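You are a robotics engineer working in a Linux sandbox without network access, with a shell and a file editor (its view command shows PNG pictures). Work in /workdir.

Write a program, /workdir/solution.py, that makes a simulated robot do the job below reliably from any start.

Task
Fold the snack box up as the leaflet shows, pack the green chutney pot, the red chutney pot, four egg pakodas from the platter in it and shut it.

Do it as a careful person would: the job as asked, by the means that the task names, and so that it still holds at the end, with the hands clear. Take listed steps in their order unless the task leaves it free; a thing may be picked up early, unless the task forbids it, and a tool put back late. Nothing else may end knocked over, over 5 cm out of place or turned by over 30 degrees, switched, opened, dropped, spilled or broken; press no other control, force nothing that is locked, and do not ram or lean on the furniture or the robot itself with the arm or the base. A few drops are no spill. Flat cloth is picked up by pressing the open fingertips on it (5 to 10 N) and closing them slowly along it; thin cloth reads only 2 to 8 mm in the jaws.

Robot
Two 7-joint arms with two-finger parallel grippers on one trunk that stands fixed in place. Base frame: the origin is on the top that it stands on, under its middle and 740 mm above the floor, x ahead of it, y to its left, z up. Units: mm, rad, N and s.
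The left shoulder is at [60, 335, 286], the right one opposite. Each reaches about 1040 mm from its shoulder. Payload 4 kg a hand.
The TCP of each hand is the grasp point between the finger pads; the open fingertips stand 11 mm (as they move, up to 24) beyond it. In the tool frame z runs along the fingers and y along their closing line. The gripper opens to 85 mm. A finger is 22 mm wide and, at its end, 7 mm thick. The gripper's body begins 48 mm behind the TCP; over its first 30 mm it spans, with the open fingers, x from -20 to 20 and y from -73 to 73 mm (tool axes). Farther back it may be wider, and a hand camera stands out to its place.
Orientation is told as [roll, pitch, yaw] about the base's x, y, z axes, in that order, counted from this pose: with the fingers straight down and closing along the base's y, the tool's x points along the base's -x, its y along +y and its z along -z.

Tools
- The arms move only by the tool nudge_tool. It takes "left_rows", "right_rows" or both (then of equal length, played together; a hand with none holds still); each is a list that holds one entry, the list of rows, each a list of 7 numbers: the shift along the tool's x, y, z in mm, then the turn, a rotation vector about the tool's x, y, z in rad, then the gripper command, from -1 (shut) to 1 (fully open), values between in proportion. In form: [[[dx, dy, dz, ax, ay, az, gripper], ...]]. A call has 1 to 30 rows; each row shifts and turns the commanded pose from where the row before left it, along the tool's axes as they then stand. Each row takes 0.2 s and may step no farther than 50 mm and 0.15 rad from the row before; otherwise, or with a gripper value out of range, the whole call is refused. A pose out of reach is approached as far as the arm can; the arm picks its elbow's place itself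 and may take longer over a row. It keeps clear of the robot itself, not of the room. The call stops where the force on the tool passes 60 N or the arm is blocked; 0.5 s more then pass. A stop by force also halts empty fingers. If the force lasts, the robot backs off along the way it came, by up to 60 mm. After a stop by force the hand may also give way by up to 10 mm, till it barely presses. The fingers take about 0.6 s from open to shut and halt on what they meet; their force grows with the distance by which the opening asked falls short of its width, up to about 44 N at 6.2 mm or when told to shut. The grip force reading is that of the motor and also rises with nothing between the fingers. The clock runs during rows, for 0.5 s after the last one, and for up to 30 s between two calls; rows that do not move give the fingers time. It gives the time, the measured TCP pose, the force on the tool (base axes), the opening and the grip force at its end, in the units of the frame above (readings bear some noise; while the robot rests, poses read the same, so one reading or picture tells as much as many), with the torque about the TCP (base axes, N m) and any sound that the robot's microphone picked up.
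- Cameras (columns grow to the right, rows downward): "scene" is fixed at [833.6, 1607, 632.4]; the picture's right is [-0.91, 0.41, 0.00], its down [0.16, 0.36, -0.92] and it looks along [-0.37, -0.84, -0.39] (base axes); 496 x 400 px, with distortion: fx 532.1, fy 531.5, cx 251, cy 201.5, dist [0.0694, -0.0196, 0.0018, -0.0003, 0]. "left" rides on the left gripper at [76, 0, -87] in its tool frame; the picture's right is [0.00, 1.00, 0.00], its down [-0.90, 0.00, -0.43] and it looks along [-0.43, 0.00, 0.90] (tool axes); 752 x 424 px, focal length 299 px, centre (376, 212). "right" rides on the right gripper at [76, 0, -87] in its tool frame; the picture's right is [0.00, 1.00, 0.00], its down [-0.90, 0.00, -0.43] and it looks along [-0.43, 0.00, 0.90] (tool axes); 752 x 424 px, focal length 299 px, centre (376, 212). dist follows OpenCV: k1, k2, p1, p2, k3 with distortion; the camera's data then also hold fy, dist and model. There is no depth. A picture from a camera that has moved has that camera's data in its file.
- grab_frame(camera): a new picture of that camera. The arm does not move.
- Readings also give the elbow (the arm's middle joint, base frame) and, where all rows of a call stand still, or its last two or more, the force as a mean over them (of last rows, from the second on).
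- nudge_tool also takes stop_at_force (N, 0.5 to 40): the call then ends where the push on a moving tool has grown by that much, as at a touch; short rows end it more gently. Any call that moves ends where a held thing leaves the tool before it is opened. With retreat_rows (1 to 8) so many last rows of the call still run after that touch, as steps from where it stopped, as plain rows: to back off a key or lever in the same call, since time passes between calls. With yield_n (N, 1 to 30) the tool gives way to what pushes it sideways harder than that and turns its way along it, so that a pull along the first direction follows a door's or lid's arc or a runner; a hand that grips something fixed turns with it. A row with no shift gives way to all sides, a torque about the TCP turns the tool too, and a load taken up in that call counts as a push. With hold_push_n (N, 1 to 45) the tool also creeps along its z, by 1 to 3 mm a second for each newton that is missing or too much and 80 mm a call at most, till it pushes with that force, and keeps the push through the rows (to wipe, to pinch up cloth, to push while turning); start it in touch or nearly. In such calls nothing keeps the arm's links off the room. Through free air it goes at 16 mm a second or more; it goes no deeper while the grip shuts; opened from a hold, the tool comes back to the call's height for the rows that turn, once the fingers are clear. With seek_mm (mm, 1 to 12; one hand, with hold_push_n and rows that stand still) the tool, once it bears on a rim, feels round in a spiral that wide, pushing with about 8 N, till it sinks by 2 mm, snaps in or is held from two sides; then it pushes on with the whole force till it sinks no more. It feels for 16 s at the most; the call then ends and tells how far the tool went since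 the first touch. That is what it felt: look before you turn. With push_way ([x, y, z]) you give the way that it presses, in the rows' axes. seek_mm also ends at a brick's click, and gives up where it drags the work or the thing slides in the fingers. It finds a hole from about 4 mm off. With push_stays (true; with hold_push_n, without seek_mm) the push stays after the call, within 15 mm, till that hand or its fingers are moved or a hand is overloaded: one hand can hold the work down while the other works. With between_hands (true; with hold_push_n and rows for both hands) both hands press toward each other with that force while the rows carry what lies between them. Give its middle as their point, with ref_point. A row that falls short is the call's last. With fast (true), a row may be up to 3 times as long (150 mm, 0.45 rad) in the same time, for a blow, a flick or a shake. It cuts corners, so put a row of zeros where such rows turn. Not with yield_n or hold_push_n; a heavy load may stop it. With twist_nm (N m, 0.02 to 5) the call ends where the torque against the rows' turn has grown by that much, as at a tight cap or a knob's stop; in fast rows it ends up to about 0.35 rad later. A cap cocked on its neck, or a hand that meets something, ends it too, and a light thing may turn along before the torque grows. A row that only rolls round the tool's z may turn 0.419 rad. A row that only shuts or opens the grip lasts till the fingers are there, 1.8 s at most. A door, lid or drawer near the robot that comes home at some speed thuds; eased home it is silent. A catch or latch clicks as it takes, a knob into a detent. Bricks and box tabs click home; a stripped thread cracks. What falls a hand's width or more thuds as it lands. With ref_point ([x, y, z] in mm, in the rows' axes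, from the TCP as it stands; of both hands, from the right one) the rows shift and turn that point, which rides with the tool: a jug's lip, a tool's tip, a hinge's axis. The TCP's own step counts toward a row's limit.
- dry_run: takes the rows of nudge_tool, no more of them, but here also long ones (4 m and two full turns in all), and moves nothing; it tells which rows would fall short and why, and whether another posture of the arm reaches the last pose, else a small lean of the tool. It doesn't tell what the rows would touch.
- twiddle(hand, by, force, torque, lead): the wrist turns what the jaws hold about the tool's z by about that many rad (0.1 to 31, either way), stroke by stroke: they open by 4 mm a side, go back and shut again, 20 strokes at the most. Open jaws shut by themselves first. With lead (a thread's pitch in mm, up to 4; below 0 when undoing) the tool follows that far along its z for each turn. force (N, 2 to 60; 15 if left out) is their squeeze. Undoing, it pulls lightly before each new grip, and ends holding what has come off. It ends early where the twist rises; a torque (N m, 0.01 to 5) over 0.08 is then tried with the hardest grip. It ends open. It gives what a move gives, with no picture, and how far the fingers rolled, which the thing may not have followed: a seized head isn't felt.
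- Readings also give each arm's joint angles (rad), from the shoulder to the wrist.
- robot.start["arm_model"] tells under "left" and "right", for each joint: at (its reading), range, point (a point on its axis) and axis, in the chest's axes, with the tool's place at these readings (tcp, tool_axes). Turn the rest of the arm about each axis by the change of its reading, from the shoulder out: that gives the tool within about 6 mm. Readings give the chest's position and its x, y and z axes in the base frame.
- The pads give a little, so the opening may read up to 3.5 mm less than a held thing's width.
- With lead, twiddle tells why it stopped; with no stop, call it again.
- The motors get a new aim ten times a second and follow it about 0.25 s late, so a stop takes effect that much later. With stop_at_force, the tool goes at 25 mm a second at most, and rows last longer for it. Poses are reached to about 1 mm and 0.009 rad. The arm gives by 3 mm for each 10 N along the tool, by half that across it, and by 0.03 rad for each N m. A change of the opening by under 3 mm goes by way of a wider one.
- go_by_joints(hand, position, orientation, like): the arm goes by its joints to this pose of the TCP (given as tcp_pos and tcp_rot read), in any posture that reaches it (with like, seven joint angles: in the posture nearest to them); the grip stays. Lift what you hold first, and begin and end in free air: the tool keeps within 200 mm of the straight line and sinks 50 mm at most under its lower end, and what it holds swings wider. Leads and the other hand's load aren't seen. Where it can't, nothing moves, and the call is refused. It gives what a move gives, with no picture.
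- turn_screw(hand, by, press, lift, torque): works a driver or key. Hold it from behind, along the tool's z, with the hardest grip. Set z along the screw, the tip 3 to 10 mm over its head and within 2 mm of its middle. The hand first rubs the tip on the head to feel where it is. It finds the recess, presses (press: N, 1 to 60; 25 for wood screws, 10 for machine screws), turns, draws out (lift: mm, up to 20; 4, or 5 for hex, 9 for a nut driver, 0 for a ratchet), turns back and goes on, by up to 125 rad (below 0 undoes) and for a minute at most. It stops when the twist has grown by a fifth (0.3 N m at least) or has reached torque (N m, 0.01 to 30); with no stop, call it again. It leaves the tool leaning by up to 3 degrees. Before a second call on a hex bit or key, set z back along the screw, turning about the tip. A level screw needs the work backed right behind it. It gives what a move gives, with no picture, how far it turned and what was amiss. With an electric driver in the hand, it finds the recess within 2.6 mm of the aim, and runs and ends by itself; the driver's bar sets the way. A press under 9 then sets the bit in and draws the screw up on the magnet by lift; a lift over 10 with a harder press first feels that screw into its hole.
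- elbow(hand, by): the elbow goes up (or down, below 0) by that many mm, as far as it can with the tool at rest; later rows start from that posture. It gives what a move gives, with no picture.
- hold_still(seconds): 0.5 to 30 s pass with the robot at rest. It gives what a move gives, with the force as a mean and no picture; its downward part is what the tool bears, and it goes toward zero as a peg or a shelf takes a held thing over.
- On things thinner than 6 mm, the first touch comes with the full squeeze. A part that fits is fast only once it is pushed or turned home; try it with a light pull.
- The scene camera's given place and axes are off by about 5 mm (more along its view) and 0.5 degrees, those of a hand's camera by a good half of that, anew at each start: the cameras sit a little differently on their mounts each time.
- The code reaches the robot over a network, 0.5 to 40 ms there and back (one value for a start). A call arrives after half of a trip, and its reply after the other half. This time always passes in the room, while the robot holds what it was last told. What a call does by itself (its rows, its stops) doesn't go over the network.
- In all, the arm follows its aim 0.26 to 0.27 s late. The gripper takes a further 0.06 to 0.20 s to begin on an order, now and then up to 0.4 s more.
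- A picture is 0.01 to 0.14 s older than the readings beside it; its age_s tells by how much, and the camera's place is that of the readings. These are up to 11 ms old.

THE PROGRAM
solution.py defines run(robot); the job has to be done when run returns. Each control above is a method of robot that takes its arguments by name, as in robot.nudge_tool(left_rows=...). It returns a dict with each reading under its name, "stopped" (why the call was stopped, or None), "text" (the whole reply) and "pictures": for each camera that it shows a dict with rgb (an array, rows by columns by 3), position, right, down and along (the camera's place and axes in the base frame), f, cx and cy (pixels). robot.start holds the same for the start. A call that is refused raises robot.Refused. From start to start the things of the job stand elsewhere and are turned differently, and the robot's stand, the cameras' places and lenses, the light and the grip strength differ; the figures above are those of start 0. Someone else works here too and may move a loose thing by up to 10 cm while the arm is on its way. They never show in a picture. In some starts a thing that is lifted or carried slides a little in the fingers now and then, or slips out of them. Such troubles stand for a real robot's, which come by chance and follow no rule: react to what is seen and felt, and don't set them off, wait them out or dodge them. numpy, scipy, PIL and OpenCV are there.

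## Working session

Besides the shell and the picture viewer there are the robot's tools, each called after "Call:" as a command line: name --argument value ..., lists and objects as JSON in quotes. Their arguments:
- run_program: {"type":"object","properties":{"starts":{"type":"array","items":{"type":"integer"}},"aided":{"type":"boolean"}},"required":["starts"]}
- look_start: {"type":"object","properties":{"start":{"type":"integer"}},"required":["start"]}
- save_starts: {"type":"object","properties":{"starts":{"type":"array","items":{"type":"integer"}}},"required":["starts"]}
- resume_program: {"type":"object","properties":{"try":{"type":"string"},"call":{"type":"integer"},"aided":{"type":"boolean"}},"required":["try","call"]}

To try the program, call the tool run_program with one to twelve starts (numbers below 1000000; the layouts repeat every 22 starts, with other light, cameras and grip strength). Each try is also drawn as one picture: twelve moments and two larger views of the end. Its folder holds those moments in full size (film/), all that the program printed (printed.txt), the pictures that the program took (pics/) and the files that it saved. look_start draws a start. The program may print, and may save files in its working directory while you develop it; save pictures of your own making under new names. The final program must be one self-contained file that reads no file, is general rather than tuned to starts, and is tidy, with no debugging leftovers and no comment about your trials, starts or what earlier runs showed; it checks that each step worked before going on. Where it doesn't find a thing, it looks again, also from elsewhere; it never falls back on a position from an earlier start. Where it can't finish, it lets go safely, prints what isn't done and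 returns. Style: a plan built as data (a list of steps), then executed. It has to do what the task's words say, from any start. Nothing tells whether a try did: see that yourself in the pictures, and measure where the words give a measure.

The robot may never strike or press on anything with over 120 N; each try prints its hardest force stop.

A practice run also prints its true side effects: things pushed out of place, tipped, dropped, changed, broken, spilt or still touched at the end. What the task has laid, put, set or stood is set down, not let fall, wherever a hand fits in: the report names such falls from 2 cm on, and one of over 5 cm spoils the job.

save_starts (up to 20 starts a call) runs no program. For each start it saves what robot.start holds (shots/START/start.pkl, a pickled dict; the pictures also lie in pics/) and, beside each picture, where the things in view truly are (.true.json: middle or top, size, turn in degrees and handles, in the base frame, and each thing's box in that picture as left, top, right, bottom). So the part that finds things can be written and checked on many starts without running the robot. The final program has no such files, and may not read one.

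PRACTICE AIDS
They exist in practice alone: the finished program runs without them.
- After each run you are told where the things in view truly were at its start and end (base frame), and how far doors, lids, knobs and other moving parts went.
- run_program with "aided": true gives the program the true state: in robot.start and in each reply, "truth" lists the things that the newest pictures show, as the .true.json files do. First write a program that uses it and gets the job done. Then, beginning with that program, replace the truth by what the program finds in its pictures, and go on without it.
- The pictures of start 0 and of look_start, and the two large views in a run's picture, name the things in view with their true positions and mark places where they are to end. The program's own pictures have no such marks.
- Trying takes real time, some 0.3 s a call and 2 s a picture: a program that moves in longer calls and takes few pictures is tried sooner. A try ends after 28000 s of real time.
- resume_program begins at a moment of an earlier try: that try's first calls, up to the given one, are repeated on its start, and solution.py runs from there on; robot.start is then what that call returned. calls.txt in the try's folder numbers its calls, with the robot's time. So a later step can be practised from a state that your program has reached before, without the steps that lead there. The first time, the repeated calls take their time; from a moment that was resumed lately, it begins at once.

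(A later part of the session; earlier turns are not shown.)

```bash
cd /workdir; sed -n 1,290p dev/parts/g_job.py
```

```text
# ---------------------------------------------------------------- the job

CARRY_HEIGHT = 70.0     # how high the food is lifted on its way
FOOD_OPENING = 64.0
ATTEMPTS = 5


def hovering(tool, opening, rise=0.0):
    """The pose at least some way straight above, with the fingertips over the walls."""
    tip = tool[2, 3] + fingertip(opening) * tool[2, 2] - tip_reach(tool[:3, :3], UP, opening)
    return shifted(tool, max(rise, HOVER - tip) * UP)


def displacement(first, second):
    """How far the corners of the box's floor lie apart at two places."""
    corners = PANELS['floor'].outline
    return np.linalg.norm(carry(first, corners) - carry(second, corners), axis=1).max()


class Job:
    def __init__(self, robot):
        self.arms = Arms(robot)
        self.eyes = Eyes(robot, self.arms)
        self.rng = np.random.default_rng(0)
        self.room = self.box = None
        self.angles, self.packed = {}, []
        self.todo = [list(steps) for steps in PLAN]
        self.failures = 0

    # ---- getting about

    def travel(self, goals, openings=None, carrying=None):
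        """Takes hands to their goals through free air; plans anew if the robot keeps them from a pose on the way."""
        arms = self.arms
        openings = arms.opening | (openings or {})
        widest = {hand: max(openings[hand], arms.opening[hand]) for hand in HANDS}
        for attempt in range(3):
            arms.settle()
            starts = {hand: arms.tool(hand) for hand in HANDS}
            free = [hand for hand in HANDS
                    if hand in goals or starts[hand][2, 3] > HOVER - 12 and hand not in arms.pressing]
            route = Route(self.room, self.box, self.angles, widest, free, carrying).plan(starts, goals, self.rng)
            pace = {} if carrying or attempt else {'stride': 75, 'swing': 0.3, 'fast': True}
            stopped = arms.play(route, openings, carrying=bool(carrying), **pace)
            if not stopped:
                return
            if stopped != OUT_OF_REACH:
                break
            for hand in route:
                arms.mind_elbow(hand)
        raise Trouble(f'the arm stopped: {stopped}')

    def let_go(self):
        """Lifts a hand that holds the box down."""
        arms = self.arms
        for hand, seat in list(arms.pressing.items()):
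            del arms.pressing[hand]
            goal = shifted(hovering(seat, arms.opening[hand], 14), 8 * UP)
            for path in ([shifted(seat, 14 * UP), goal], [goal]):
                arms.settle()
                if arms.tool(hand)[2, 3] < goal[2, 3] - 8:
                    arms.follow({hand: path})

    def back_off(self):
        """Opens fingers that pinch something and lifts both hands off the work."""
        arms = self.arms
        for hand in (hand for hand in HANDS if hand not in arms.pressing):
            arms.settle()
            if arms.width(hand) > 1.2 and arms.squeeze(hand) > 4:
                arms.play({hand: [arms.aim[hand]] * 4}, {hand: min(max(34, arms.width(hand) + 12), FULL_OPENING)})
            arms.play({hand: [hovering(arms.aim[hand], arms.opening[hand], 15)]})
        self.let_go()

    def make_way(self, worker, tools, target=None):
        """A goal for the idle hand, if it would be in the way of the other one at these poses, or in its view of a
        target."""
        arms, idle = self.arms, other(worker)
        bodies = self.room.freedom(worker, tools, hand_spheres(FULL_OPENING))[1].reshape(-1, 3)
        radii = np.tile(BODY_RADII, len(tools))
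        if target is not None:
            bodies = np.vstack([bodies, np.linspace((tools[0] @ CAMERA_POSE)[:3, 3], target, 4)[1:]])
            radii = np.r_[radii, 70, 130, 170]
        azimuths = azimuth_of(self.box[:3, 3] - SHOULDER[idle]) + np.arange(-100, 101, 10)
        spots = np.array([arms.tool(idle)] + [
            pose(SHOULDER[idle] * [1, 1, 0] + reach * level(azimuth) + height * UP, tool_axes(-UP, level(azimuth + roll)))
            for azimuth, reach, height, roll in product(azimuths, range(220, 630, 80), (180, 260, 340), (-70, 0, 70))])
        free, body = self.room.freedom(idle, spots, hand_spheres(arms.opening[idle]))
        apart = sphere_gap(body, BODY_RADII, bodies, radii)
        apart = np.minimum(apart, card_gap(carry(np.linalg.inv(self.box), body), BODY_RADII, self.angles) + 15)
        if apart[0] > 25 and spots[0, 2, 3] > 110:
            return {}
        passing = sphere_gap(self.underway(idle, spots), BODY_RADII, self.underway(worker, tools[:1]), BODY_RADII).min(0)
        inside = np.minimum(self.room.on_table(spots[:, None, :3, 3]) + 150, -self.room.depth(spots[:, :3, 3]))
        scores = (np.minimum(np.minimum(apart - 25, inside), 15) + 5 * np.minimum(free - 12, 0)
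                  + 0.5 * np.minimum(passing, 0) - 2 * self.effort(idle, spots))
        return {idle: spots[1 + scores[1:].argmax()]}

    def underway(self, hand, goals):
        """The spheres of an arm at some moments of its plain way to each of the goals."""
        postures = np.linspace(posture_for(hand, self.arms.tool(hand)[None])[0], posture_for(hand, goals)[0], 6)[1:-1]
        return self.room.freedom(hand, tool_for(hand, postures), hand_spheres(self.arms.opening[hand]))[1]

    # ---- looking

    def go_and_view(self, points, unlike=(), hands=HANDS, distances=(280, 350)):
        """Takes a hand to where its camera sees some points well, and gives the picture. Views like those of the
        pictures in unlike count for less."""
        arms, options = self.arms, []
        self.let_go()
        for hand in hands:
            tools, costs = viewpoints(hand, points.mean(0), distances)
            free, body = self.room.freedom(hand, tools, hand_spheres(FULL_OPENING))
            free = np.minimum(free, card_gap(carry(np.linalg.inv(self.box), body), BODY_RADII, self.angles) - 10)
            scores = (30 * share_in_view(tools, points, arms.opening[hand]) - costs + 0.3 * np.minimum(free, 12)
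                      - travel_time(hand, arms.tool(hand), tools))
            for picture in unlike:
                scores -= 3 * ((tools @ CAMERA_POSE)[:, :3, 0] @ picture.place[:3, 0] + 1) ** 2
            ranks = np.flatnonzero(free > 2)[np.argsort(-scores[free > 2])]
            options += [(scores[rank] - 3 * count, hand, tools[rank]) for count, rank in enumerate(ranks[:24:8])]
        for _, hand, tool in sorted(options, key=lambda option: -option[0]):
            try:
                self.travel({hand: tool, **self.make_way(hand, tool[None], points.mean(0))})
                return self.eyes.take(hand)
            except NoWay:
                continue
        raise Trouble('no hand can get a view of the work')

    def inspect(self, guesses=(), panels=()):
        """Looks at the box from above, to find its place and how its panels stand; gives the last picture. The
        angles are like one of some guesses, but for some panels."""
        shown = {'floor'}.union(*(family(name) | {PANELS[name].parent} for name in panels or ['left wall', 'right wall']))
        pictures = []
        for attempt in range(ATTEMPTS):
            points = carry(self.box, card_points(self.angles, sorted(shown), 45))
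            pictures.append(self.go_and_view(points, pictures, distances=(400, 470) if attempt % 2 else (280, 350)))
            scene = self.eyes.take('scene')
            for views in ([pictures[-1], scene], [*pictures[-2:], scene])[:attempt + 1]:
                found = find_box(views, self.room, self.box, guesses or [self.angles], panels)
                if found and displacement(found[0], self.box) < 40:
                    self.box, self.angles = found
                    self.room = track_room(scene, self.room, self.box, self.angles)
                    return pictures[-1]
            self.box = search_box([*pictures[-2:], scene], self.room, self.box, guesses or [self.angles])
        raise Trouble('the box is not to be seen')

    def glance(self, hands):
        """Makes sure from where the hands hover that the box has not been moved."""
        before = self.box
        self.box = track_box([self.eyes.take(camera) for camera in (*hands, 'scene')], self.room, before, self.angles)
        if displacement(before, self.box) > 12:
            raise Trouble('the box is not where it was')

    # ---- getting ready

    def survey(self, pictures):
        """Finds the blank, the leaflet, the platter and the table; the hands look about if that takes more."""
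        arms = self.arms
        for swing in (0, 40, -80, 40):
            if swing:
                arms.follow({hand: [arms.aim[hand] @ pose([0, 0, 0], turn(UP, swing))] for hand in HANDS})
                pictures = pictures + [self.eyes.take(camera) for camera in HANDS]
            found = survey(pictures)
            if found:
                self.box, self.room = found
                return
        raise Trouble('the blank, the platter and the leaflet are not all to be seen')

    def stand_up(self, hand):
        """Brings an arm that is not in the posture that the planning assumes into it, over the work."""
        arms, start = self.arms, self.arms.tool(hand)
        height = LEAFLET[2] + 70
        arms.settle()
        arms.play({hand: [shifted(start, (height - start[2, 3]) * UP - 57 * self.room.leaflet[:3, 1])]})
        azimuth = azimuth_of(self.box[:3, 3] - SHOULDER[hand])
        for rise, reach, short in product((0, 50), (500, 570), (5, 12, 22)):
            way = level(azimuth + np.sign(SHOULDER[hand][1]) * short)
            spot = SHOULDER[hand] * [1, 1, 0] + reach * way + (height + rise) * UP
            with suppress(arms.robot.Refused):
                return arms.take_posture(hand, pose(spot, tool_axes(-UP, way)))
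        raise Trouble(f'the {hand} arm finds no way to the work')

    def calibrate(self, hand):
        """Learns how a hand's camera sits on its mount, from views of the blank that differ in their turn; gives
        the pictures."""
        pictures = []
        for distances in ((380, 450), (200, 260), (200, 260)):
            points = carry(self.box, card_points(self.angles, step=45))
            pictures.append(self.go_and_view(points, pictures, [hand], distances))
            found = find_box(pictures[-1:], self.room, self.box, [{}], [])
            if found:
                self.box = found[0]
            else:
                self.survey([self.eyes.first['scene'], self.eyes.take('scene'), *pictures])
        place = calibrate(pictures, self.room, self.box, 10)
        if place is None:
            raise Trouble(f'the {hand} camera does not see the blank well')
        self.box = place
        return pictures

    def get_ready(self):
        """Finds the things roughly, then calibrates the cameras on the blank and finds the things well."""
        pictures = list(self.eyes.first.values())
        self.survey(pictures + [self.eyes.take(camera) for camera in self.eyes.first if self.failures])
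        for hand in HANDS:
            if ELBOW_SWIVEL[hand] and not self.failures or self.arms.astray(hand):
                self.stand_up(hand)
        for hand in HANDS:
            pictures += self.calibrate(hand)
        scenes = [pictures[0], self.eyes.take('scene')]
        if calibrate(scenes, self.room, self.box, 0.01) is None:
            calibrate(scenes[1:], self.room, self.box, 0.01)
        self.room = find_room(pictures + scenes[1:], self.box, self.room.leaflet, 0) or self.room

    # ---- sliding the box

    def slide(self, hand, grip, places, openings):
        """Pinches the card and leads the box through some places."""
        arms, wide, tight = self.arms, openings[0], openings[-1]
        self.travel({hand: hovering(self.box @ grip[0], wide), **self.make_way(hand, places[::3] @ grip[-1])},
                    {hand: wide})
        self.glance([hand])
        arms.follow({hand: self.box @ grip})
        arms.grip(hand, tight)
        if not 1.5 < arms.width(hand) - tight < 14:
            raise Trouble('the fingers have missed the card')
        try:
            arms.follow({hand: shifted(places, 1.5 * UP) @ grip[-1]}, carrying=True)
        finally:
            self.box = flat_pose(*flat_place(arms.tool(hand) @ np.linalg.inv(grip[-1])))
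        arms.follow({hand: self.box @ grip[[-1, -1, -1, -1, 0]]}, {hand: tight + np.array([0, 18, 18, 18, 18])})

    def move_box(self):
        """Slides the box to where the hands have room for the steps that are due, and for the next ones too."""
        angles, later = self.angles, []
        for before, steps in zip(self.todo, self.todo[1:]):
            for step in before:
                angles = step.after(angles)
            if len(later) < 5 and (isinstance(before[0], Fold) or isinstance(steps[0], Fold)):
                later += [self.stroke_for(step, angles) for step in steps]
        due = [self.stroke_for(step, self.angles) for step in self.todo[0]]
        for slack, budget in ((0, 60), (4, 60), (8, 60), (8, np.inf)):
            slides = Slides(self.room, self.box, self.angles, 18 if self.packed else 26, slack)
            node = slides.best_for(due, later, budget)
            if node is not None:
                break
        else:
            raise Trouble('there is no place for the box where the hands have room')
        for leg in slides.legs_to(node):
            self.slide(*leg, slides.grips.openings)
            self.inspect()

    def stroke_for(self, step, angles):
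        if isinstance(step, Fold):
            return step.maker(step.panel, angles)
        spots = carry(self.room.platter, np.array(list(product((-40, 40), (-80, 80), [25]))))
        tools = np.array([[pose(spot, leaning(lean, azimuth, level(azimuth + 90))) for spot in spots]
                          for lean, azimuth in product((0, 20), range(0, 360, 30))])
        bare = replace(self.room, platter_height=-99)
        reach = {hand: bare.freedom(hand, tools, hand_spheres(FOOD_OPENING))[0].max(0).min() for hand in HANDS}
        return Stroke(packing_choices(SLOTS), hands=[hand for hand in HANDS if reach[hand] >= min(0, max(reach.values()))])

    def room_for(self, step):
        """Whether the hands have room for a step here, and how well."""
        pick = self.stroke_for(step, self.angles).best(self.room, self.box, self.effort)
        return (pick.room > 0, pick.score) if pick else (False, -np.inf)

    # ---- strokes

    def effort(self, hand, tools):
        """What it costs to get to some poses. After a failure, chance has a say, so that other stances get a try."""
        return 1.5 * travel_time(hand, self.arms.tool(hand), tools) + self.rng.uniform(0, 2 * self.failures, len(tools))

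    def hold_down(self, hand, seat, force):
        arms = self.arms
        arms.settle()
        arms.follow({hand: [shifted(seat, rise * UP) for rise in (12, 4, -2)]})
        arms.pressing[hand] = seat
        arms.press(hand, force)
        if arms.force(hand)[2] < 0.6 * force:
            raise Trouble('the holding hand finds nothing to press on')

    def begin(self, stroke):
        """Takes the hands to a stroke and holds the box down; gives the working hand and both hands' paths."""
        pick = stroke.best(self.room, self.box, self.effort)
        if pick is None or pick.room < -6:
            raise Trouble('the hands have no room there')
        worker, holder = pick.hand, other(pick.hand)
        paths = {worker: stroke.work.paths[pick.work], holder: stroke.hold.paths[pick.hold]}
```

```bash
cd /workdir; sed -n 290,530p dev/parts/g_job.py
```

```text
        paths = {worker: stroke.work.paths[pick.work], holder: stroke.hold.paths[pick.hold]}
        openings = {worker: stroke.work.openings[0], holder: stroke.hold.openings[0]}
        self.travel({hand: hovering(self.box @ paths[hand][0], openings[hand]) for hand in HANDS}, openings)
        self.glance([holder, worker])
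        if stroke.force:
            self.hold_down(holder, self.box @ paths[holder][0], stroke.force)
        return worker, self.box @ paths[worker], self.box @ paths[holder]

    def perform(self, stroke):
        """Plays a stroke up to its peak, lets the crease set there and plays the rest."""
        (hand, path, _), openings = self.begin(stroke), stroke.work.openings
        start = 0 if stroke.strut is None else BEARING
        if start:
            self.arms.follow({hand: path[:start]})
            shift = self.arms.bear_on(hand, self.box[:3, :3] @ unit(stroke.strut), np.linalg.norm(stroke.strut))
            path[start:, :3, 3] += np.interp(np.arange(len(path) - start), [8, 14], [1, 0])[:, None] * shift
        self.arms.follow({hand: path[start:stroke.peak]}, {hand: openings[start:stroke.peak]})
        if not openings.any():
            self.push_home(hand)
        if stroke.dwell:
            self.arms.wait(stroke.dwell)
        self.arms.follow({hand: path[stroke.peak:]}, {hand: openings[stroke.peak:]})

    def push_home(self, hand):
        """Makes up for the arm's give, till the fingertip stands where it was sent."""
        arms, tip = self.arms, fingertip(0) * UP[None]
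        wanted = carry(arms.aim[hand], tip)[0]
        for _ in range(5):
            missing = wanted - carry(arms.tool(hand), tip)[0]
            if np.linalg.norm(missing) < 1.8 or np.linalg.norm(arms.force(hand)) > 26:
                break
            arms.follow({hand: [shifted(arms.aim[hand], min(1.3 * np.linalg.norm(missing), 6) * unit(missing))]})

    def lock(self, stroke):
        """Rolls the inner wall down and presses on its top, while the fingers that pinch it draw it into its slots."""
        arms = self.arms
        fork, path, holds = self.begin(stroke)
        presser = other(fork)
        arms.heard.clear()
        arms.follow({fork: path}, {fork: stroke.work.openings})
        self.let_go()
        self.travel({presser: shifted(holds[-1], 22 * UP)})
        self.hold_down(presser, holds[-1], 36)
        for opening, depth in ((6, 0), (6, 4), (6, 8), (13, 3), (5, 3), (5, 8), (13, 3), (0, 3), (13, 3)):
            if arms.heard.count('click') < 2:
                arms.follow({fork: [shifted(path[-1], -depth * UP)] * 3}, {fork: opening})
        arms.grip(fork, 34)
        self.let_go()
        arms.follow({fork: [shifted(path[-1], rise * UP) for rise in (20, 66)]})

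    def shut(self, stroke):
        """Leads the lid over and presses it home; the other hand holds the box, then tucks the flap in."""
        arms = self.arms
        pusher, path, tucks = self.begin(stroke)
        tucker, touch = other(pusher), stroke.peak - len(TUCKING) + 1
        if stroke.force:
            arms.follow({pusher: path[:stroke.handover]})
            del arms.pressing[tucker]
            arms.settle()
            arms.follow({tucker: [shifted(arms.tool(tucker), 24 * UP)]})
            arms.settle()
        arms.follow({pusher: path[stroke.handover:touch + 1], tucker: tucks[stroke.handover:touch + 1]}, stride=15)
        self.tuck(pusher, path[touch], tucks[touch], tucks[touch + 1])
        arms.follow({pusher: path[touch + 2:stroke.peak - 1], tucker: tucks[touch + 2:stroke.peak - 1]}, stride=10)
        if arms.force(pusher)[2] > 6.5 and self.failures < 2:
            arms.follow({pusher: path[[touch + 1]]})
            raise Trouble('the flap has not gone in')
        arms.follow({pusher: path[[stroke.peak - 1]]})
        arms.wait(stroke.dwell)
        arms.follow({pusher: path[stroke.peak:]})

    def tuck(self, pusher, bearing, start, end):
        """Pushes the flap's edge in. It sticks to the fingers and so lifts the lid; the hand on the lid gives way,
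        but bears on it enough to keep the box from sliding."""
        arms, lid = self.arms, TUCKING[0][0]
        origin, inward = lid_point(89, lid, 118)
        for tool in np.linspace(start, end, 13)[1:]:
            push = -arms.force(pusher) @ self.box[:3, :3] @ inward
            lid -= 0.25 * max(push - 4, 0)
            shift = self.box[:3, :3] @ (lid_point(89, lid, 118)[0] - origin)
            arms.follow({pusher: [shifted(bearing, shift)], other(pusher): [tool]})

    def fold(self, step):
        getattr(self, step.action)(self.stroke_for(step, self.angles))
        outcomes, self.angles = step.outcomes(self.angles), step.after(self.angles)
        self.inspect(outcomes, step.watched())
        if not step.done(self.angles):
            raise Trouble(f'the {step.panel} stands at {self.angles[step.panel]:.0f} degrees')

    # ---- the food

    def piece_at(self, picture, kind, spot, reach):
        """The foot of a piece of some kind that shows within reach of a spot, or None."""
        return next((foot for what, foot in find_food(picture, self.room, self.box, spot, reach + 40, False)
                     if what == kind and np.linalg.norm((foot - spot)[:2]) < reach), None)

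    def is_packed(self, picture, step):
        return self.piece_at(picture, step.kind, carry(self.box, SLOTS)[step.slot], 18) is not None

    def look_for(self, kind):
        """Where a piece of a kind stands that is not yet packed, and where the other pieces stand."""
        pictures = []
        for attempt in range(ATTEMPTS):
            points = carry(self.room.platter, np.array(list(product((-1, 0, 1), (-1, 0, 1), [1]))) * PLATTER)
            if attempt:
                points = np.linspace(points, carry(self.box, SLOTS[[0, 1, 2, 3, 4, 5, 0, 1, 2]]), ATTEMPTS)[attempt]
            pictures.append(self.go_and_view(points, pictures, distances=(420, 490) if attempt else (280, 350)))
            self.room = track_room(pictures[-1], self.room, self.box, self.angles)
            pieces = find_food(pictures[-1], self.room, self.box, points.mean(0), 300, True)
            stowed = carry(self.box, SLOTS[self.packed])
            for index, (what, foot) in enumerate(pieces):
                if what == kind and (np.linalg.norm(stowed - foot, axis=1) > 20).all():
                    return foot, np.array([spot for _, spot in pieces[:index] + pieces[index + 1:]]).reshape(-1, 3)
        raise Trouble(f'no {kind} piece is to be seen')

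    def food_grips(self, foot, neighbours, slot):
        """The hand, and its poses for taking a piece of food and for setting it down at a slot in the box."""
        ways, options = packing_choices(SLOTS[[slot]]), []
        bare = replace(self.room, platter_height=-99)
        stands = np.array([pose(foot, turn(UP, azimuth)) @ pose(-SLOTS[slot]) for azimuth in range(0, 360, 10)])
        puts, takes = self.box @ ways.keys, stands @ ways.keys
        for hand in HANDS:
            free, body = bare.freedom(hand, takes, hand_spheres(FOOD_OPENING))
            free = np.minimum(free, card_gap(carry(np.linalg.inv(self.box), body), BODY_RADII, self.angles) + 8)
            if len(neighbours):
                free = np.minimum(free, sphere_gap(body[..., :10, :], HAND_RADII[:10], neighbours + 13 * UP, 14))
            free = np.minimum(np.minimum(free, bare.freedom(hand, puts, ways.spheres)[0]), 15)
            scores = (free + 3 * np.minimum(free, 0) - ways.costs[:, None] - travel_time(hand, puts, takes)
                      - travel_time(hand, self.arms.tool(hand), takes))
            way, stand = np.unravel_index(scores.argmax(), scores.shape)
            options.append((scores.max(), free[way, stand], hand, takes[way, stand], puts[way, 0]))
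        _, free, hand, take, put = max(options, key=lambda option: option[0])
        if free < -8:
            raise Trouble('the food is out of reach')
        return hand, take, put

    def close_in(self, hand, take, kind, foot):
        """Lowers the open fingers round a piece, making sure on the way that it stands where it was seen; gives
        the pose for taking it."""
        arms = self.arms
        for rise, reach in ((CARRY_HEIGHT, 12), (FOOD_HEIGHT + 1, 7)):
            arms.follow({hand: [shifted(take, rise * UP)]})
            seen = self.piece_at(self.eyes.take(hand), kind, foot, reach)
            if seen is None:
                raise Trouble('the food is not where it was')
            take, foot = shifted(take, seen - foot), seen
        if arms.play({hand: [shifted(take, rise * UP) for rise in (24, 18, 12, 6, 0)]}, stop_at_force=2.5):
            raise Trouble('the fingers have met something beside the food')
        return take

    def pack(self, step):
        arms = self.arms
        foot, neighbours = self.look_for(step.kind)
        hand, take, put = self.food_grips(foot, neighbours, step.slot)
        self.travel({hand: shifted(take, CARRY_HEIGHT * UP), **self.make_way(hand, np.array([take, put]))},
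                    {hand: FOOD_OPENING})
        take = self.close_in(hand, take, step.kind, foot)
        arms.grasp(hand)
        try:
            arms.follow({hand: [shifted(take, rise * UP) for rise in (8, 30, CARRY_HEIGHT)]}, carrying=True)
            self.travel({hand: shifted(put, CARRY_HEIGHT * UP)}, carrying=hand)
            put = np.linalg.inv(self.box) @ put
            self.glance([hand])
            arms.set_down(hand, self.box @ put)
        except Trouble:
            self.put_back(hand, take)
            raise
        if not self.is_packed(self.eyes.take(hand), step):
            raise Trouble('the food does not show at its place in the box')

    def put_back(self, hand, take):
        """Sets a piece that is still in the fingers down where it was taken, or else right below."""
        arms = self.arms
        if arms.holds_food(hand):
            try:
                self.travel({hand: shifted(take, CARRY_HEIGHT * UP)}, carrying=hand)
            except Trouble:
                take = shifted(arms.tool(hand), (FOOD_HEIGHT / 2 - arms.tool(hand)[2, 3]) * UP)
            arms.set_down(hand, take, arms.tool(hand)[2, 3] - take[2, 3])

    # ---- the whole of it

    def next_step(self):
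        """The due step that is easiest here. The box is moved first if a step does not fit, and as early as can be,
        since it gets about less easily with each panel that stands up."""
        steps = self.todo[0]
        fits = [self.room_for(step) for step in steps]
        if not (all if steps in PLAN else any)(fit for fit, _ in fits):
            self.move_box()
            fits = [self.room_for(step) for step in steps]
        return steps[fits.index(max(fits))]

    def tick_off(self, step):
        self.failures = 0
        if isinstance(step, Pack):
            self.packed.append(step.slot)
        self.todo[0].remove(step)
        if not self.todo[0]:
            self.todo.pop(0)

    def recover(self, step):
        """Gets clear after a failure and takes stock; tells whether the step has worked after all."""
        self.back_off()
        for hand in HANDS:
            self.arms.mind_elbow(hand)
            if self.arms.astray(hand):
                self.stand_up(hand)
        if isinstance(step, Fold):
            self.inspect(step.outcomes(self.angles), step.watched())
            return step.done(self.angles)
        picture = self.inspect()
        return step is not None and self.is_packed(picture, step)

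    def work(self):
        step, ready = None, False
        while self.todo:
            try:
                if not ready:
                    self.get_ready()
                    ready, self.failures = True, 0
                if not (self.failures and self.recover(step)):
                    step = None
                    step = self.next_step()
                    (self.fold if isinstance(step, Fold) else self.pack)(step)
                self.tick_off(step)
            except Trouble as trouble:
                print(f'{step.title if step else "get set"}: {trouble}')
                self.failures += 1
                if self.failures > ATTEMPTS:
                    raise Trouble('too many attempts have failed') from trouble


def run(robot):
    job = Job(robot)
    try:
        job.work()
        print('The box is folded, packed and shut.')
    except (Trouble, robot.Refused) as trouble:
        with suppress(Trouble, robot.Refused):
            job.back_off()
        print(f'Stopped, since {trouble}. Not done:', '; '.join(step.title for steps in job.todo for step in steps))
```

```bash
cd /workdir; cat dev/parts/c_motion.py; cat dev/aid.py
```

```text
# ---------------------------------------------------------------- moving the arms

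DOWN_POSE = np.diag([-1.0, 1, -1])
OUT_OF_REACH = 'a pose is out of reach'


class Arms:
    """Sends rows to the robot and keeps track of what each hand was last told."""

    def __init__(self, robot):
        self.robot = robot
        self.reading = dict(robot.start)
        self.aim = {hand: self.tool(hand) for hand in HANDS}
        self.opening = {hand: min(self.reading[f'{hand}_opening'], FULL_OPENING) for hand in HANDS}
        self.pressing, self.heard = {}, []
        for hand in HANDS:
            # An upper arm that starts bent backward stays so: it might meet a shelf on its way through the upright.
            _, lift, roll = self.joints(hand)[:3] * JOINT_SIGNS[hand][:3]
            ELBOW_SWIVEL[hand] = -32.0 * np.sign(roll) if lift < 0 else 0.0

    def tool(self, hand):
        axes = Rotation.from_euler('xyz', self.reading[f'{hand}_tcp_rot']).as_matrix() @ DOWN_POSE
        return pose(self.reading[f'{hand}_tcp_pos'], axes)

    def force(self, hand):
        return np.array(self.reading[f'{hand}_ft_force'])

    def width(self, hand):
        return self.reading[f'{hand}_opening']

    def squeeze(self, hand):
        return self.reading[f'{hand}_finger_force']

    def body(self):
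        """Centres and radii of spheres that cover the robot as it stands, but for its dark mast."""
        feet = STAND[STAND[:, 0] >= 0]
        centres, radii = [feet[:, :3]], [feet[:, 3]]
        for hand in HANDS:
            grip, elbow = carry(self.tool(hand), hand_spheres(self.width(hand))), self.reading[f'{hand}_elbow']
            centres += [grip, np.linspace(SHOULDER[hand], elbow, 9), np.linspace(elbow, grip[-1], 7)]
            radii += [HAND_RADII + 2, np.full(16, 54)]
        return np.vstack(centres), np.concatenate(radii)

    def note(self, reply):
        self.reading.update(reply)
        self.heard += re.findall(r'\w+', reply.get('heard') or '')
        return reply

    def play(self, paths, openings=None, stride=40.0, swing=0.14, carrying=False, **options):
        """Leads the hands through equally many poses each; returns why the robot stopped, if it did. Card that
        comes off the fingers ends the move only if something is being carried."""
        count = len(next(iter(paths.values())))
        openings = {hand: np.broadcast_to((openings or {}).get(hand, self.opening[hand]), count) for hand in paths}
        moment, hitches = 0, 0
        while moment < count:
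            rows, aims, moments = self.make_rows(paths, openings, moment, stride, swing)
            reply = self.note(self.robot.nudge_tool(**{f'{hand}_rows': [rows[hand]] for hand in paths}, **options))
            stopped = reply['stopped']
            for hand in paths:
                self.aim[hand] = self.tool(hand) if stopped else aims[hand]
                self.opening[hand] = (rows[hand][-1][6] + 1) / 2 * FULL_OPENING
            if not stopped and 'out of reach' in reply['text'] and self.falls_short(paths):
                return OUT_OF_REACH
            if not stopped:
                moment = moments[-1]
                for hand in paths:
                    self.mind_elbow(hand)
            elif 'left the tool' in stopped and not carrying and hitches < 6:
                moment, hitches = moments[int(re.search(r'row (\d+)', stopped).group(1)) - 1], hitches + 1
            else:
                return stopped
        return None

    def falls_short(self, hands):
        corners = 100 * np.eye(3)
        return any(abs(carry(self.aim[hand], corners) - carry(self.tool(hand), corners)).max() > 22 for hand in hands)

    def make_rows(self, paths, openings, moment, stride, swing):
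        """One call's rows from a moment of the paths on, the aims they end at and the moment due at each row. A call
        turns a hand only so far, since the elbow swings along with it."""
        rows, aims, moments = {hand: [] for hand in paths}, {hand: self.aim[hand] for hand in paths}, [moment]
        while (moment < len(next(iter(paths.values()))) and len(moments) <= 30
               and all(sum(np.linalg.norm(row[3:6]) for row in done) < 0.9 for done in rows.values())):
            steps = {hand: np.linalg.inv(aims[hand]) @ path[moment] for hand, path in paths.items()}
            turns = {hand: Rotation.from_matrix(step[:3, :3]).as_rotvec() for hand, step in steps.items()}
            parts = 1 + int(max(max(np.linalg.norm(steps[hand][:3, 3]) / stride, np.linalg.norm(turns[hand]) / swing)
                                for hand in paths))
            for hand in paths:
                shift, twist = steps[hand][:3, 3] / parts, turns[hand] / parts
                grip = float(2 * openings[hand][moment] / FULL_OPENING - 1)
                rows[hand].append([*shift.tolist(), *twist.tolist(), grip])
                aims[hand] = aims[hand] @ pose(shift, Rotation.from_rotvec(twist).as_matrix())
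            moment += parts == 1
            moments.append(moment)
        return rows, aims, moments

    def follow(self, paths, openings=None, **options):
        stopped = self.play(paths, openings, **options)
        if stopped:
            raise Trouble(f'the arm stopped: {stopped}')

    def grip(self, hand, opening):
        self.follow({hand: [self.aim[hand]] * 4}, {hand: opening})

    def grasp(self, hand):
        """Shuts the fingers round a piece of food, no harder than it takes to carry it."""
        for opening in (42.5, 38, 34, 30, 24):
            self.grip(hand, opening)
            if self.squeeze(hand) > 11:
                return
        raise Trouble('the fingers have found no food')

    def holds_food(self, hand):
        return self.width(hand) > max(self.opening[hand] + 0.7, 24) and self.squeeze(hand) > 5

    def set_down(self, hand, put, unsure=16.0):
        """Lowers a piece till it stands, feeling for the last of the way; lets go of it and lifts the hand."""
        self.follow({hand: [shifted(put, unsure * UP)]}, carrying=True)
        self.play({hand: [shifted(put, rise * UP) for rise in (10, 5, 2, -1, -4)]}, stop_at_force=2.5, carrying=True)
        self.settle()
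        self.follow({hand: [shifted(self.aim[hand], rise * UP) for rise in (0, 0, 0, 0, 20, 72)]},
                    {hand: self.width(hand) + 10})

    def press(self, hand, force):
        """Presses straight down and keeps the push up till the hand is moved."""
        axes = self.tool(hand)[:3, :3]
        row = [0.0] * 6 + [2 * self.opening[hand] / FULL_OPENING - 1]
        for _ in range(5):
            reply = self.note(self.robot.nudge_tool(
                **{f'{hand}_rows': [[row] * 6]}, hold_push_n=float(force), push_stays=True,
                push_way=(axes.T @ unit(give(axes, -UP))).tolist()))
            if not reply['stopped'] and self.force(hand)[2] > 0.8 * force:
                return

    def bear_on(self, hand, way, force):
        """Leads a hand on along a way till it pushes with a force, as the arm's give differs with its posture; gives
        the shift that this took."""
        start, further = self.aim[hand], 0.0
        for _ in range(4):
            missing = force + self.force(hand) @ way
            if missing < 1.2 or further > 17:
                break
            further += min(0.85 * missing, 7)
            self.follow({hand: [shifted(start, further * way)]})
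        return further * way

    def wait(self, seconds):
        self.note(self.robot.hold_still(seconds=float(seconds)))

    def settle(self):
        """Takes the poses that free hands have reached as their aims."""
        for hand in HANDS:
            if hand not in self.pressing:
                self.aim[hand] = self.tool(hand)

    def joints(self, hand):
        return np.array(self.reading[f'{hand}_joint angles'])

    def elbow_drift(self, hand):
        """The way from the elbow to where the planning assumes it."""
        return arm_spheres(hand, posture_for(hand, self.tool(hand))[0])[2] - self.reading[f'{hand}_elbow']

    def mind_elbow(self, hand):
        """Takes an elbow that has wandered back to where the planning assumes it."""
        drift = self.elbow_drift(hand)
        rise = drift[2] if ELBOW_SWIVEL[hand] else drift[2] + 20
        if np.linalg.norm(drift) > 55 and abs(rise) > 8:
            with suppress(self.robot.Refused):
                self.note(self.robot.elbow(hand=hand, by=float(np.clip(rise, -300, 300))))

    def astray(self, hand):
        return np.linalg.norm(self.elbow_drift(hand)) > 170 or (self.joints(hand)[1] < 0) != bool(ELBOW_SWIVEL[hand])

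    def take_posture(self, hand, tool):
        """Goes to a pose by the joints, into the posture that the planning assumes."""
        now = self.joints(hand)
        posture = posture_for(hand, tool)[0]
        elbow = arm_spheres(hand, posture)[2] - SHOULDER[hand]
        swing, lift = np.arctan2(elbow[1], elbow[0]), np.arccos(elbow[2] / UPPER_ARM)
        like = np.r_[swing, lift, 0, sum(elbow_angles(posture[2])), posture[3:]] * JOINT_SIGNS[hand]
        if ELBOW_SWIVEL[hand]:
            like[:3] = like[0] + np.copysign(np.pi, now[0]), -lift, np.copysign(2.4, now[2])
        angles = Rotation.from_matrix(tool[:3, :3] @ DOWN_POSE).as_euler('xyz')
        self.note(self.robot.go_by_joints(hand=hand, position=tool[:3, 3].tolist(), orientation=angles.tolist(),
                                          like=like.tolist()))
        self.settle()


SLOWNESS = np.array([2, 2, 0.004, 1, 1, 0.8])     # s for each unit of a posture's parts
MAST_SWING = 1.9                                  # rad


def travel_time(hand, start, tools):
    """A rough time in s from one pose to others. An arm has to draw in to swing past the mast."""
    first, others = posture_for(hand, start)[0], posture_for(hand, tools)[0]
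    behind = [-np.sign(SHOULDER[hand][1]) * posture[..., 0] > MAST_SWING for posture in (first, others)]
    return (abs(others - first) * SLOWNESS).max(-1) + 8 * (behind[0] != behind[1])


class NoWay(Trouble):
    """The hands cannot get there."""


class Route:
    """Finds paths that keep the hands clear of everything. A state holds the postures of both arms."""

    def __init__(self, room, box, angles, openings, free_hands, carrying):
        self.room, self.to_box, self.angles = room, np.linalg.inv(box), angles
        self.spheres = {hand: hand_spheres(openings[hand]) for hand in HANDS}
        self.free_hands, self.carrying, self.needed = free_hands, carrying, 0

    def gaps(self, states):
        bodies, found = [], []
        for hand, postures in zip(HANDS, np.swapaxes(states, 0, 1)):
            tools = tool_for(hand, postures)
            free, body = self.room.freedom(hand, tools, self.spheres[hand])
            bodies.append(body)
            if hand in self.free_hands:
                found += [free, card_gap(carry(self.to_box, body), BODY_RADII, self.angles) - 4,
                          (body[..., 2] - BODY_RADII).min(-1) - 20]
                if hand == self.carrying:
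                    found.append(card_gap(carry(self.to_box @ tools, 13 * UP[None]), 22, self.angles))
        return np.array([*found, sphere_gap(bodies[0], BODY_RADII, bodies[1], BODY_RADII) - 8]).T

    @staticmethod
    def line(start, end, fineness=1):
        """The states after start, a row's time apart."""
        shift = max(np.linalg.norm(np.diff(tool_for(hand, np.array([start[n], end[n]]))[:, :3, 3], axis=0))
                    for n, hand in enumerate(HANDS))
        count = int(max((abs(end - start) * SLOWNESS).max() / 0.2, shift / 55)) + 1
        return np.linspace(start, end, fineness * count + 1)[1:]

    def advance(self, start, end):
        """The states on the line that can be reached, and whether these are all."""
        states = self.line(start, end, 3)
        clear = np.logical_and.accumulate((self.gaps(states) >= self.needed).all(-1))
        return states[clear], clear[-1]

    def search(self, ends, movers, rng, tries):
        """Grows a tree of ways from either end till the two meet; gives the corners of the way found."""
        if self.advance(*ends)[1]:
            return list(ends)
        trees = [[[end]] for end in ends]
        for attempt in range(tries):
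            grown, met = trees[attempt % 2], trees[1 - attempt % 2]
            spread = min(0.3 + attempt / 60, 1.3) * np.array([0.5, 0.2, 90, 0.25, 0.25, 0.5])
            aim = ends[0] + rng.uniform(0, 1, (2, 1)) * (ends[1] - ends[0]) + spread * rng.normal([0, 1, 0, 0, 1, 0], 1, (2, 6))
            way = self.nearest(grown, np.where(movers[:, None], aim, ends[0]))
            moved = movers & (rng.uniform(size=2) < 0.7) if movers.all() else movers
            states, _ = self.advance(way[-1], np.where(moved[:, None], aim, way[-1]))
            if len(states) > 3:
                grown.append(way + [states[-2]])
                rest = self.nearest(met, states[-2])
                if self.advance(states[-2], rest[-1])[1]:
                    return (grown[-1] + rest[::-1])[::-1 if attempt % 2 else 1]
        return None

    @staticmethod
    def nearest(ways, state):
        return ways[int((((np.array([way[-1] for way in ways]) - state) * SLOWNESS) ** 2).sum((1, 2)).argmin())]

    def by_turns(self, ends, rng):
        """A way on which one arm swings aside and waits there while the other one goes to its goal."""
        for swing, (hand, first) in product((0, 50, -35, 115), zip(HANDS, np.eye(2, dtype=bool))):
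            stops, way = ends[[0, 0, 1, 1]], level(swing * np.sign(SHOULDER[hand][1]))
            stops[1:3, first] = posture_for(hand, pose(SHOULDER[hand] + 360 * way - 80 * UP, tool_axes(-UP, way)))[0]
            if (self.gaps(stops) >= self.needed).all():
                corners = [stops[0]]
                for leg, movers in enumerate((first, ~first, first)):
                    found = corners and self.search(stops[leg:leg + 2], movers, rng, 150)
                    corners = found and corners + found[1:]
                if corners:
                    return corners
        return None

    def shorten(self, corners, rng):
        for _ in range(25):
            first, last = sorted(rng.uniform(0, len(corners) - 1, 2))
            cut = [corners[int(at)] + at % 1 * (corners[int(at) + 1] - corners[int(at)]) for at in (first, last)]
            if int(first) < int(last) and self.advance(*cut)[1]:
                corners = corners[:int(first) + 1] + cut + corners[int(last) + 1:]
        way, at = corners[:1], 0
        while at < len(corners) - 1:
            at = next((to for to in range(len(corners) - 1, at + 1, -1) if self.advance(corners[at], corners[to])[1]),
                      at + 1)
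            way.append(corners[at])
        return way

    def plan(self, starts, goals, rng):
        """The paths to the goals. A free hand that has no goal moves only if it must let the other one pass."""
        ends = np.array([[posture_for(hand, tools[hand])[0] for hand in HANDS] for tools in (starts, starts | goals)])
        self.needed = np.minimum(self.gaps(ends).min(0) - 3, 0)
        told, free = (np.isin(HANDS, list(hands)) for hands in (goals, self.free_hands))
        corners = (self.search(ends, told, rng, 120) or self.search(ends, free, rng, 250)
                   or (self.by_turns(ends, rng) if free.all() else None) or self.search(ends, free, rng, 600))
        if corners is None:
            raise NoWay('there is no free way for the hands')
        if len(corners) > 2:
            corners = self.shorten(corners, rng)
        states = np.vstack([self.line(start, end) for start, end in zip(corners, corners[1:])])
        return {hand: tool_for(hand, states[:, n]) for n, hand in enumerate(HANDS)
                if hand in goals or np.ptp(states[:, n], axis=0).max() > 1e-6}
exec(open('/workdir/dev/lib.py').read())
T0=time.time(); import traceback
def pname(n): return n[10:].replace('side','wall').replace('lid wing','wing').replace('lid front flap','lid flap')
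class Spy:
    """logs calls"""
    def __init__(s,robot):
        s.r=robot; s.start=robot.start; s.Refused=robot.Refused; s.job=None; s.n=0; s.truth={}; s.seen=[]; s.tag=''; s.loud=False; s.clock=0
    def absorb(s,r):
        t=r.get('truth') or []; s.seen=t['things'] if isinstance(t,dict) else t
        for x in s.seen: s.truth[x['name']]=x
    def __getattr__(s,k):
        f=getattr(s.r,k)
        def g(**kw):
            r=f(**kw); s.n+=1; j=s.job; s.clock=r.get('clock',s.clock)
            if k=='grab_frame':
                s.absorb(r); p=dict(r['pictures'][kw['camera']]); p['rgb']=cv2.imencode('.png',p['rgb'])[1]
                pickle.dump(dict(shot=p,camera=kw['camera'],truth=s.seen,all=dict(s.truth),tag=s.tag or ' '.join(f.name for f in traceback.extract_stack() if f.name in('glance','inspect','pack','look_for','calibrate','recover')),reading={a:b for a,b in {**j.arms.reading,**r}.items() if a not in('pictures','truth','arm_model')},
                    box=j.box,angles=dict(j.angles),packed=list(j.packed),mounts=dict(j.eyes.mounts),room=None if j.room is None else (j.room.leaflet,j.room.platter,j.room.table)),open(f"p{s.n:03d}_{kw['camera']}.pkl",'wb'))
            else:
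                odd=[l.replace('out of reach, approached as far as the arm can','OOR')[:140] for l in r['text'].split('\n') if l and not l.startswith(('hardest press','stops so','left_','right_','clock','chest','left joints','right joints','stopped'))]
                o=f"#{s.n} t{r['clock']:.0f} {k[:4]}{len((kw.get('left_rows') or kw.get('right_rows') or [[]])[0])}"
                B=j.box if j is not None and j.box is not None else np.eye(4)
                for h in HANDS:
                    if h+'_rows' in kw or kw.get('hand')==h or k=='hold_still' or (j and h in j.arms.pressing):
                        R=Rotation.from_euler('xyz',r[h+'_tcp_rot']).as_matrix()@DOWN_POSE
                        tp=carry(np.linalg.inv(B),(np.array(r[h+'_tcp_pos'])+R[:,2]*fingertip(r[h+'_opening']))[None])[0]
                        F=B[:3,:3].T@r[h+'_ft_force']
                        o+=f" | {h[0].upper()} {tp[0]:.0f},{tp[1]:.0f},{tp[2]:.0f} F{F[0]:.0f},{F[1]:.0f},{F[2]:.0f} w{r[h+'_opening']:.0f} g{r[h+'_finger_force']:.0f} de{np.linalg.norm(arm_spheres(h,posture_for(h,pose(r[h+'_tcp_pos'],R))[0])[2]-r[h+'_elbow']):.0f}"
                o=' '.join([o,re.sub(r'stopped in row (\d+) .(.)\w+ hand.: the held thing left the tool.*',r'LT\1\2',r['stopped'] or '').split('; the commanded')[0][:110],*odd]); log(o)
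                pickle.dump({'n':s.n,**{a:b for a,b in r.items() if a not in('pictures','truth')}},open('log.pkl','ab'))
                if s.loud or r['stopped'] and 'left the tool' not in r['stopped'] and 'stop_at_force' not in kw: print(o)
            return r
        return g
def log(o): open('log.txt','a').write(o+'\n')
def true_angles(things): return {pname(x['name']):x['now'] for x in things if 'now' in x}
def true_box(seen,all_):
    """box pose from hinge pivots"""
    b=next((x for x in seen if x['name']=='snack box'),None)
    if b is None: return None
    M=tpose(b,-90); A=[np.zeros(2)]; Bp=[b['centre'][:2]]; F=panel_frames(true_angles(all_.values()))
    for x in seen:
        n=pname(x['name'])
        if n in('left wall','right wall','front wall','back wall','lid','lid flap','inner wall') and 'pivot' in x:
            A.append(carry(F[n],PANELS[n].hinge[None])[0,:2]); Bp.append(x['pivot'][:2])
    A=np.array(A); Bp=np.array(Bp,float)
    if len(A)>2 and np.abs(carry(M,np.c_[A,0*A[:,0]])[:,:2]-Bp).max()<8:
        a=A-A.mean(0); c=Bp-Bp.mean(0); h=np.degrees(np.arctan2((a[:,0]*c[:,1]-a[:,1]*c[:,0]).sum(),(a*c).sum()))
        M=flat_pose(*(Bp.mean(0)-turn(UP,h)[:2,:2]@A.mean(0)),h)
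    return M
def short(n): return {'left wing':'lwg','right wing':'rwg'}.get(n) or ''.join(w[0] for w in n.split())
KIND={'green chutney pot':'green','red chutney pot':'red','egg pakoda':'pakoda'}
def true_food(seen): return [(KIND[x['name']],np.array([*x['centre'][:2],x['foot_top_z'][0]],float)) for x in seen if x['name'] in KIND]
def keep(j):
    a=j.arms; e=j.eyes
    pickle.dump(dict(box=j.box,angles=j.angles,packed=j.packed,room=(j.room.leaflet,j.room.platter,j.room.table),todo=[[t.title for t in g] for g in j.todo],opening=a.opening,swivel=dict(ELBOW_SWIVEL),truth=j.robot.truth,
        eyes={k:v for k,v in vars(e).items() if k in('mounts','kinds')}),open(f'state_{j.robot.n}.pkl','wb'))
def restore(j,run,call):
    st=pickle.load(open(f'/workdir/runs/{run}/state_{call}.pkl','rb')); by={t.title:t for g in PLAN for t in g}
    j.box,j.angles,j.packed,j.room=st['box'],st['angles'],st['packed'],Room(*st['room']); j.todo=[[by[t] for t in g] for g in st['todo']]
    j.arms.opening=st['opening']; j.robot.truth=st['truth']; j.robot.n+=call; vars(j.eyes).update(st['eyes'])
    j.get_ready=lambda:None; j.arms.mind_elbow('left'); j.arms.mind_elbow('right')
def dev_run(robot,resume=None,until=None,loud=False,patch={}):
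    global Job
    spy=Spy(robot); spy.loud=loud
    if resume: spy.start=dict(spy.hold_still(seconds=0.5),pictures={c:robot.grab_frame(camera=c)['pictures'][c] for c in('scene',*HANDS)}); spy.n+=3
    Base=Job
    class DevJob(Base):
        def __init__(j,r):
            Base.__init__(j,r); j.robot=r; spy.job=j; j.told={}; j.line=[]
            if resume: restore(j,*resume)
        def report(j,what):
            a=true_angles(spy.truth.values()); new={k:v for k,v in j.angles.items() if abs(v-j.told.get(k,0))>5}; ch=' '.join(f'{short(k)}{v:.0f}'+(f'/{a[k]:.0f}' if abs(v-a.get(k,v))>4 else '') for k,v in new.items())
            j.told.update(new); b=true_box(spy.seen,spy.truth)
            o=f"@{spy.n} {what}: {ch}"+(f" e{displacement(b,j.box):.0f}" if b is not None and displacement(b,j.box)>3 else ''); log(o+f' t{spy.clock:.0f} [{time.time()-T0:.0f}s]'); j.line.append(o); keep(j)
        def tick_off(j,step):
            Base.tick_off(j,step); j.report(short(getattr(step,'panel','pack')))
            if until and step.title.startswith(until): raise Trouble('dev stop')
        def get_ready(j):
            Base.get_ready(j); T=spy.truth; j.report('cal '+' '.join(f"{np.linalg.norm(getattr(j.room,a)[:2,3]-T[n]['centre'][:2]):.0f}" for a,n in(('leaflet','snack box leaflet'),('platter','platter')) if n in T))
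        def move_box(j): Base.move_box(j); j.report('move '+','.join(str(round(x)) for x in flat_place(j.box)))
        def recover(j,step):
            r=Base.recover(j,step); j.report('recover'); return r
    for k,v in patch.items(): setattr(DevJob,k,v)
    Job=DevJob
    try: final_run(spy)
    finally: print(' | '.join(spy.job.line),f'[t{spy.clock:.0f}, {time.time()-T0:.0f}s]')
final_run=run
def load(f):
    d=pickle.load(open(f,'rb')); d['shot']['rgb']=cv2.imdecode(d['shot']['rgb'],1); return d

def peek(j,tag,cam='scene'):
    j.robot.tag='peek'; j.robot.grab_frame(camera=cam); j.robot.tag=''; a=true_angles(j.robot.seen); b=true_box(j.robot.seen,j.robot.truth)
    ch=' '.join(f'{short(k)}{v:.0f}' for k,v in a.items() if abs(v-j.told.get(k,0))>1.5); j.told.update({k:v for k,v in a.items() if abs(v-j.told.get(k,0))>1.5})
    d=flat_place(np.linalg.inv(j.box)@b) if b is not None else [0,0,0]
    o=f'  ~{tag}: {ch}'+(f' d{d[0]:.0f},{d[1]:.0f},{d[2]:.1f}' if np.abs(d).max()>1 else ''); log(o)
    if j.robot.loud: print(o)
```

```bash
cd /workdir; cat dev/tucks.py; ls runs | awk -F_ '{print $1}' | uniq -c | tail -30 | tr '\n' ' '; echo; grep -n '^@' runs/076_start30/log.txt | tail -12; dev/lg 076_start30 491 530 170; for r in 12 15 10 25 30 19 6 21 27; do grep '^@' runs/076_start$r/log.txt | grep pack | tail -1; done
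```

```text
import re,sys,glob,os
for run in sys.argv[1:]:
  for f in sorted(glob.glob(f'/workdir/runs/{run}*/log.txt')):
    L=[l for l in open(f).read().split('\n') if l[:1]=='#' and ' elbo' not in l]; i=0
    while i<len(L)-13:
        if all(re.match(r'#\d+ t\d+ nudg1 \| L.* w0 .*\| R.* w0 ',l) for l in L[i:i+12]):
            rows=[[list(map(int,m)) for m in re.findall(r'[LR] (-?\d+),(-?\d+),(-?\d+) F(-?\d+),(-?\d+),(-?\d+)',l)] for l in L[i:i+13]]
            k=int(rows[0][1][0]>rows[0][0][0]); T=[r[k] for r in rows[:12]]; P=[r[1-k] for r in rows if len(r)==2]
            print(f.split('/')[3],L[i].split()[0],'LR'[k],'v',T[0][1],P[0][1],'Fu',''.join(str(max(t[3],0))[-1] for t in T),'z',' '.join(str(t[2]) for t in T[1::2]),'| push z',' '.join(str(p[2]) for p in P[1:12:2]),'end',P[-1][2],'F',P[-1][5]); i+=12
        else: i+=1
      1 047       1 048       1 049       1 050       1 051       1 052       1 053       1 054       1 055       1 056       1 057       1 058       1 059       3 060       2 061       3 062       1 063       1 064       1 065       1 066       1 067       1 068       1 069       1 070       6 071       1 072       1 073      10 074       1 075      12 076 
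278:@341 move 356,464,-80:  t594 [1533s]
291:@358 bw: bw33/-0 t629 [1612s]
305:@377 p:  e6 t655 [1664s]
321:@398 p:  t678 [1708s]
337:@419 p:  e5 t704 [1760s]
356:@443 p:  t732 [1812s]
375:@467 p:  e7 t758 [1861s]
394:@491 p:  t783 [1909s]
427:@528 recover: l51 bw53/33 t829 [2059s]
454:@559 recover: lf44 t873 [2189s]
485:@596 recover: lf-2 l58 bw84 t937 [2348s]
516:@633 recover:  e3 t995 [2480s]
@491 p:  t783 [1909s]
#492 t785 n6 | L -57,80,120 F0,1,-0 w0 g33 de20 | R 294,-56,151 F-0,-1,0 w0 g29 de3 
#493 t787 n6 | L -182,92,165 F-1,-0,-0 w0 g32 de15 | R 272,-50,145 F-1,1,1 w0 g29 de12 
#494 t789 n4 | L -265,73,169 F-0,-0,-0 w0 g32 de39 | R 199,-26,131 F0,-0,-1 w0 g29 de127 
#495 t791 elbo0 | R 200,-26,129 F-0,-1,1 w0 g29 de4 
#496 t792 n5 | L -348,4,128 F-0,0,-1 w0 g32 de58 | R 93,-30,76 F-0,0,-0 w0 g29 de77 
#497 t794 elbo0 | L -349,4,129 F-1,-0,-0 w0 g32 de41  left hand OOR: row 1
#498 t795 elbo0 | R 93,-29,78 F1,-0,-0 w0 g29 de6 
#502 t797 n3 | R 94,-29,55 F1,-1,2 w0 g30 de10 
#503 t798 n6 | R 96,-29,54 F2,-2,19 w0 g30 de4 
#504 t804 n27 | L 1,-4,129 F-0,-0,0 w0 g30 de16 | R 96,-28,53 F3,-3,21 w0 g30 de4 
#505 t805 n1 | R 101,-28,56 F1,0,-1 w0 g28 de8 
#506 t808 n10 | L 21,-1,88 F-0,-0,1 w0 g30 de16 | R 129,-31,62 F-1,-0,-0 w0 g29 de30 
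#507 t809 n1 | L 21,-1,88 F-1,-0,-0 w0 g30 de12 | R 125,-32,63 F-0,-0,1 w0 g28 de30 
#508 t810 n1 | L 21,-1,88 F-0,-0,0 w0 g30 de12 | R 121,-32,63 F-0,-1,0 w0 g29 de31 
#509 t811 n1 | L 20,-1,88 F-1,-1,2 w0 g30 de15 | R 120,-32,63 F2,0,-1 w0 g31 de30 
#510 t811 n1 | L 19,-0,89 F-3,-1,4 w0 g30 de14 | R 116,-32,61 F4,1,0 w0 g30 de31 
#511 t812 n1 | L 19,-0,90 F-4,-1,4 w0 g30 de13 | R 113,-32,60 F5,1,-0 w0 g30 de31 
#512 t813 n1 | L 19,0,89 F-3,-0,4 w0 g30 de15 | R 109,-31,62 F3,0,0 w0 g29 de31 
#513 t814 n1 | L 19,0,90 F-3,1,3 w0 g30 de14 | R 105,-31,61 F3,-2,-0 w0 g30 de28 
#514 t814 n1 | L 21,-1,88 F0,-0,0 w0 g32 de13 | R 99,-31,63 F1,-0,0 w0 g30 de31 
#515 t815 n1 | L 21,-1,88 F0,-0,-1 w0 g32 de14 | R 96,-31,64 F-0,-0,1 w0 g29 de29 
#516 t816 n1 | L 21,-1,88 F-0,0,0 w0 g32 de14 | R 92,-31,64 F0,-1,-0 w0 g29 de29 
#517 t817 n1 | L 21,-1,88 F1,-0,1 w0 g32 de14 | R 88,-32,64 F1,-0,-0 w0 g28 de28 
#518 t818 n1 | L 21,-1,88 F0,1,1 w0 g32 de14 | R 85,-31,64 F1,-0,1 w0 g29 de30 
#519 t820 n11 | L 25,-0,64 F1,2,8 w0 g30 de10 | R 145,-31,80 F1,-1,-0 w0 g29 de29 
#520 t821 n2 | L 13,-1,105 F1,0,-0 w0 g32 de14 
#521 t822 n1 | L 13,-1,119 F-1,-0,1 w0 g32 de11 
#522 t823 n1 | R 145,-31,95 F0,1,-0 w0 g29 de31 
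#523 t824 n5 | L -84,40,226 F-0,0,0 w0 g32 de104 
#524 t826 elbo0 | L -85,40,226 F1,-0,-0 w0 g32 de40  left hand OOR: row 1
#525 t827 n2 | L -137,49,284 F0,1,1 w0 g32 de68 
#526 t829 elbo0 | L -138,49,284 F0,0,-0 w0 g32 de32  left hand OOR: row 1
@528 recover: l51 bw53/33 t829 [2059s]
#529 t838 n6 | L -245,31,213 F0,1,0 w0 g32 de45 | R 112,-13,80 F-1,0,-0 w0 g29 de33 
#530 t839 n3 | L -315,2,175 F0,1,0 w0 g32 de67 | R 94,0,79 F1,0,-0 w0 g29 de32 
```

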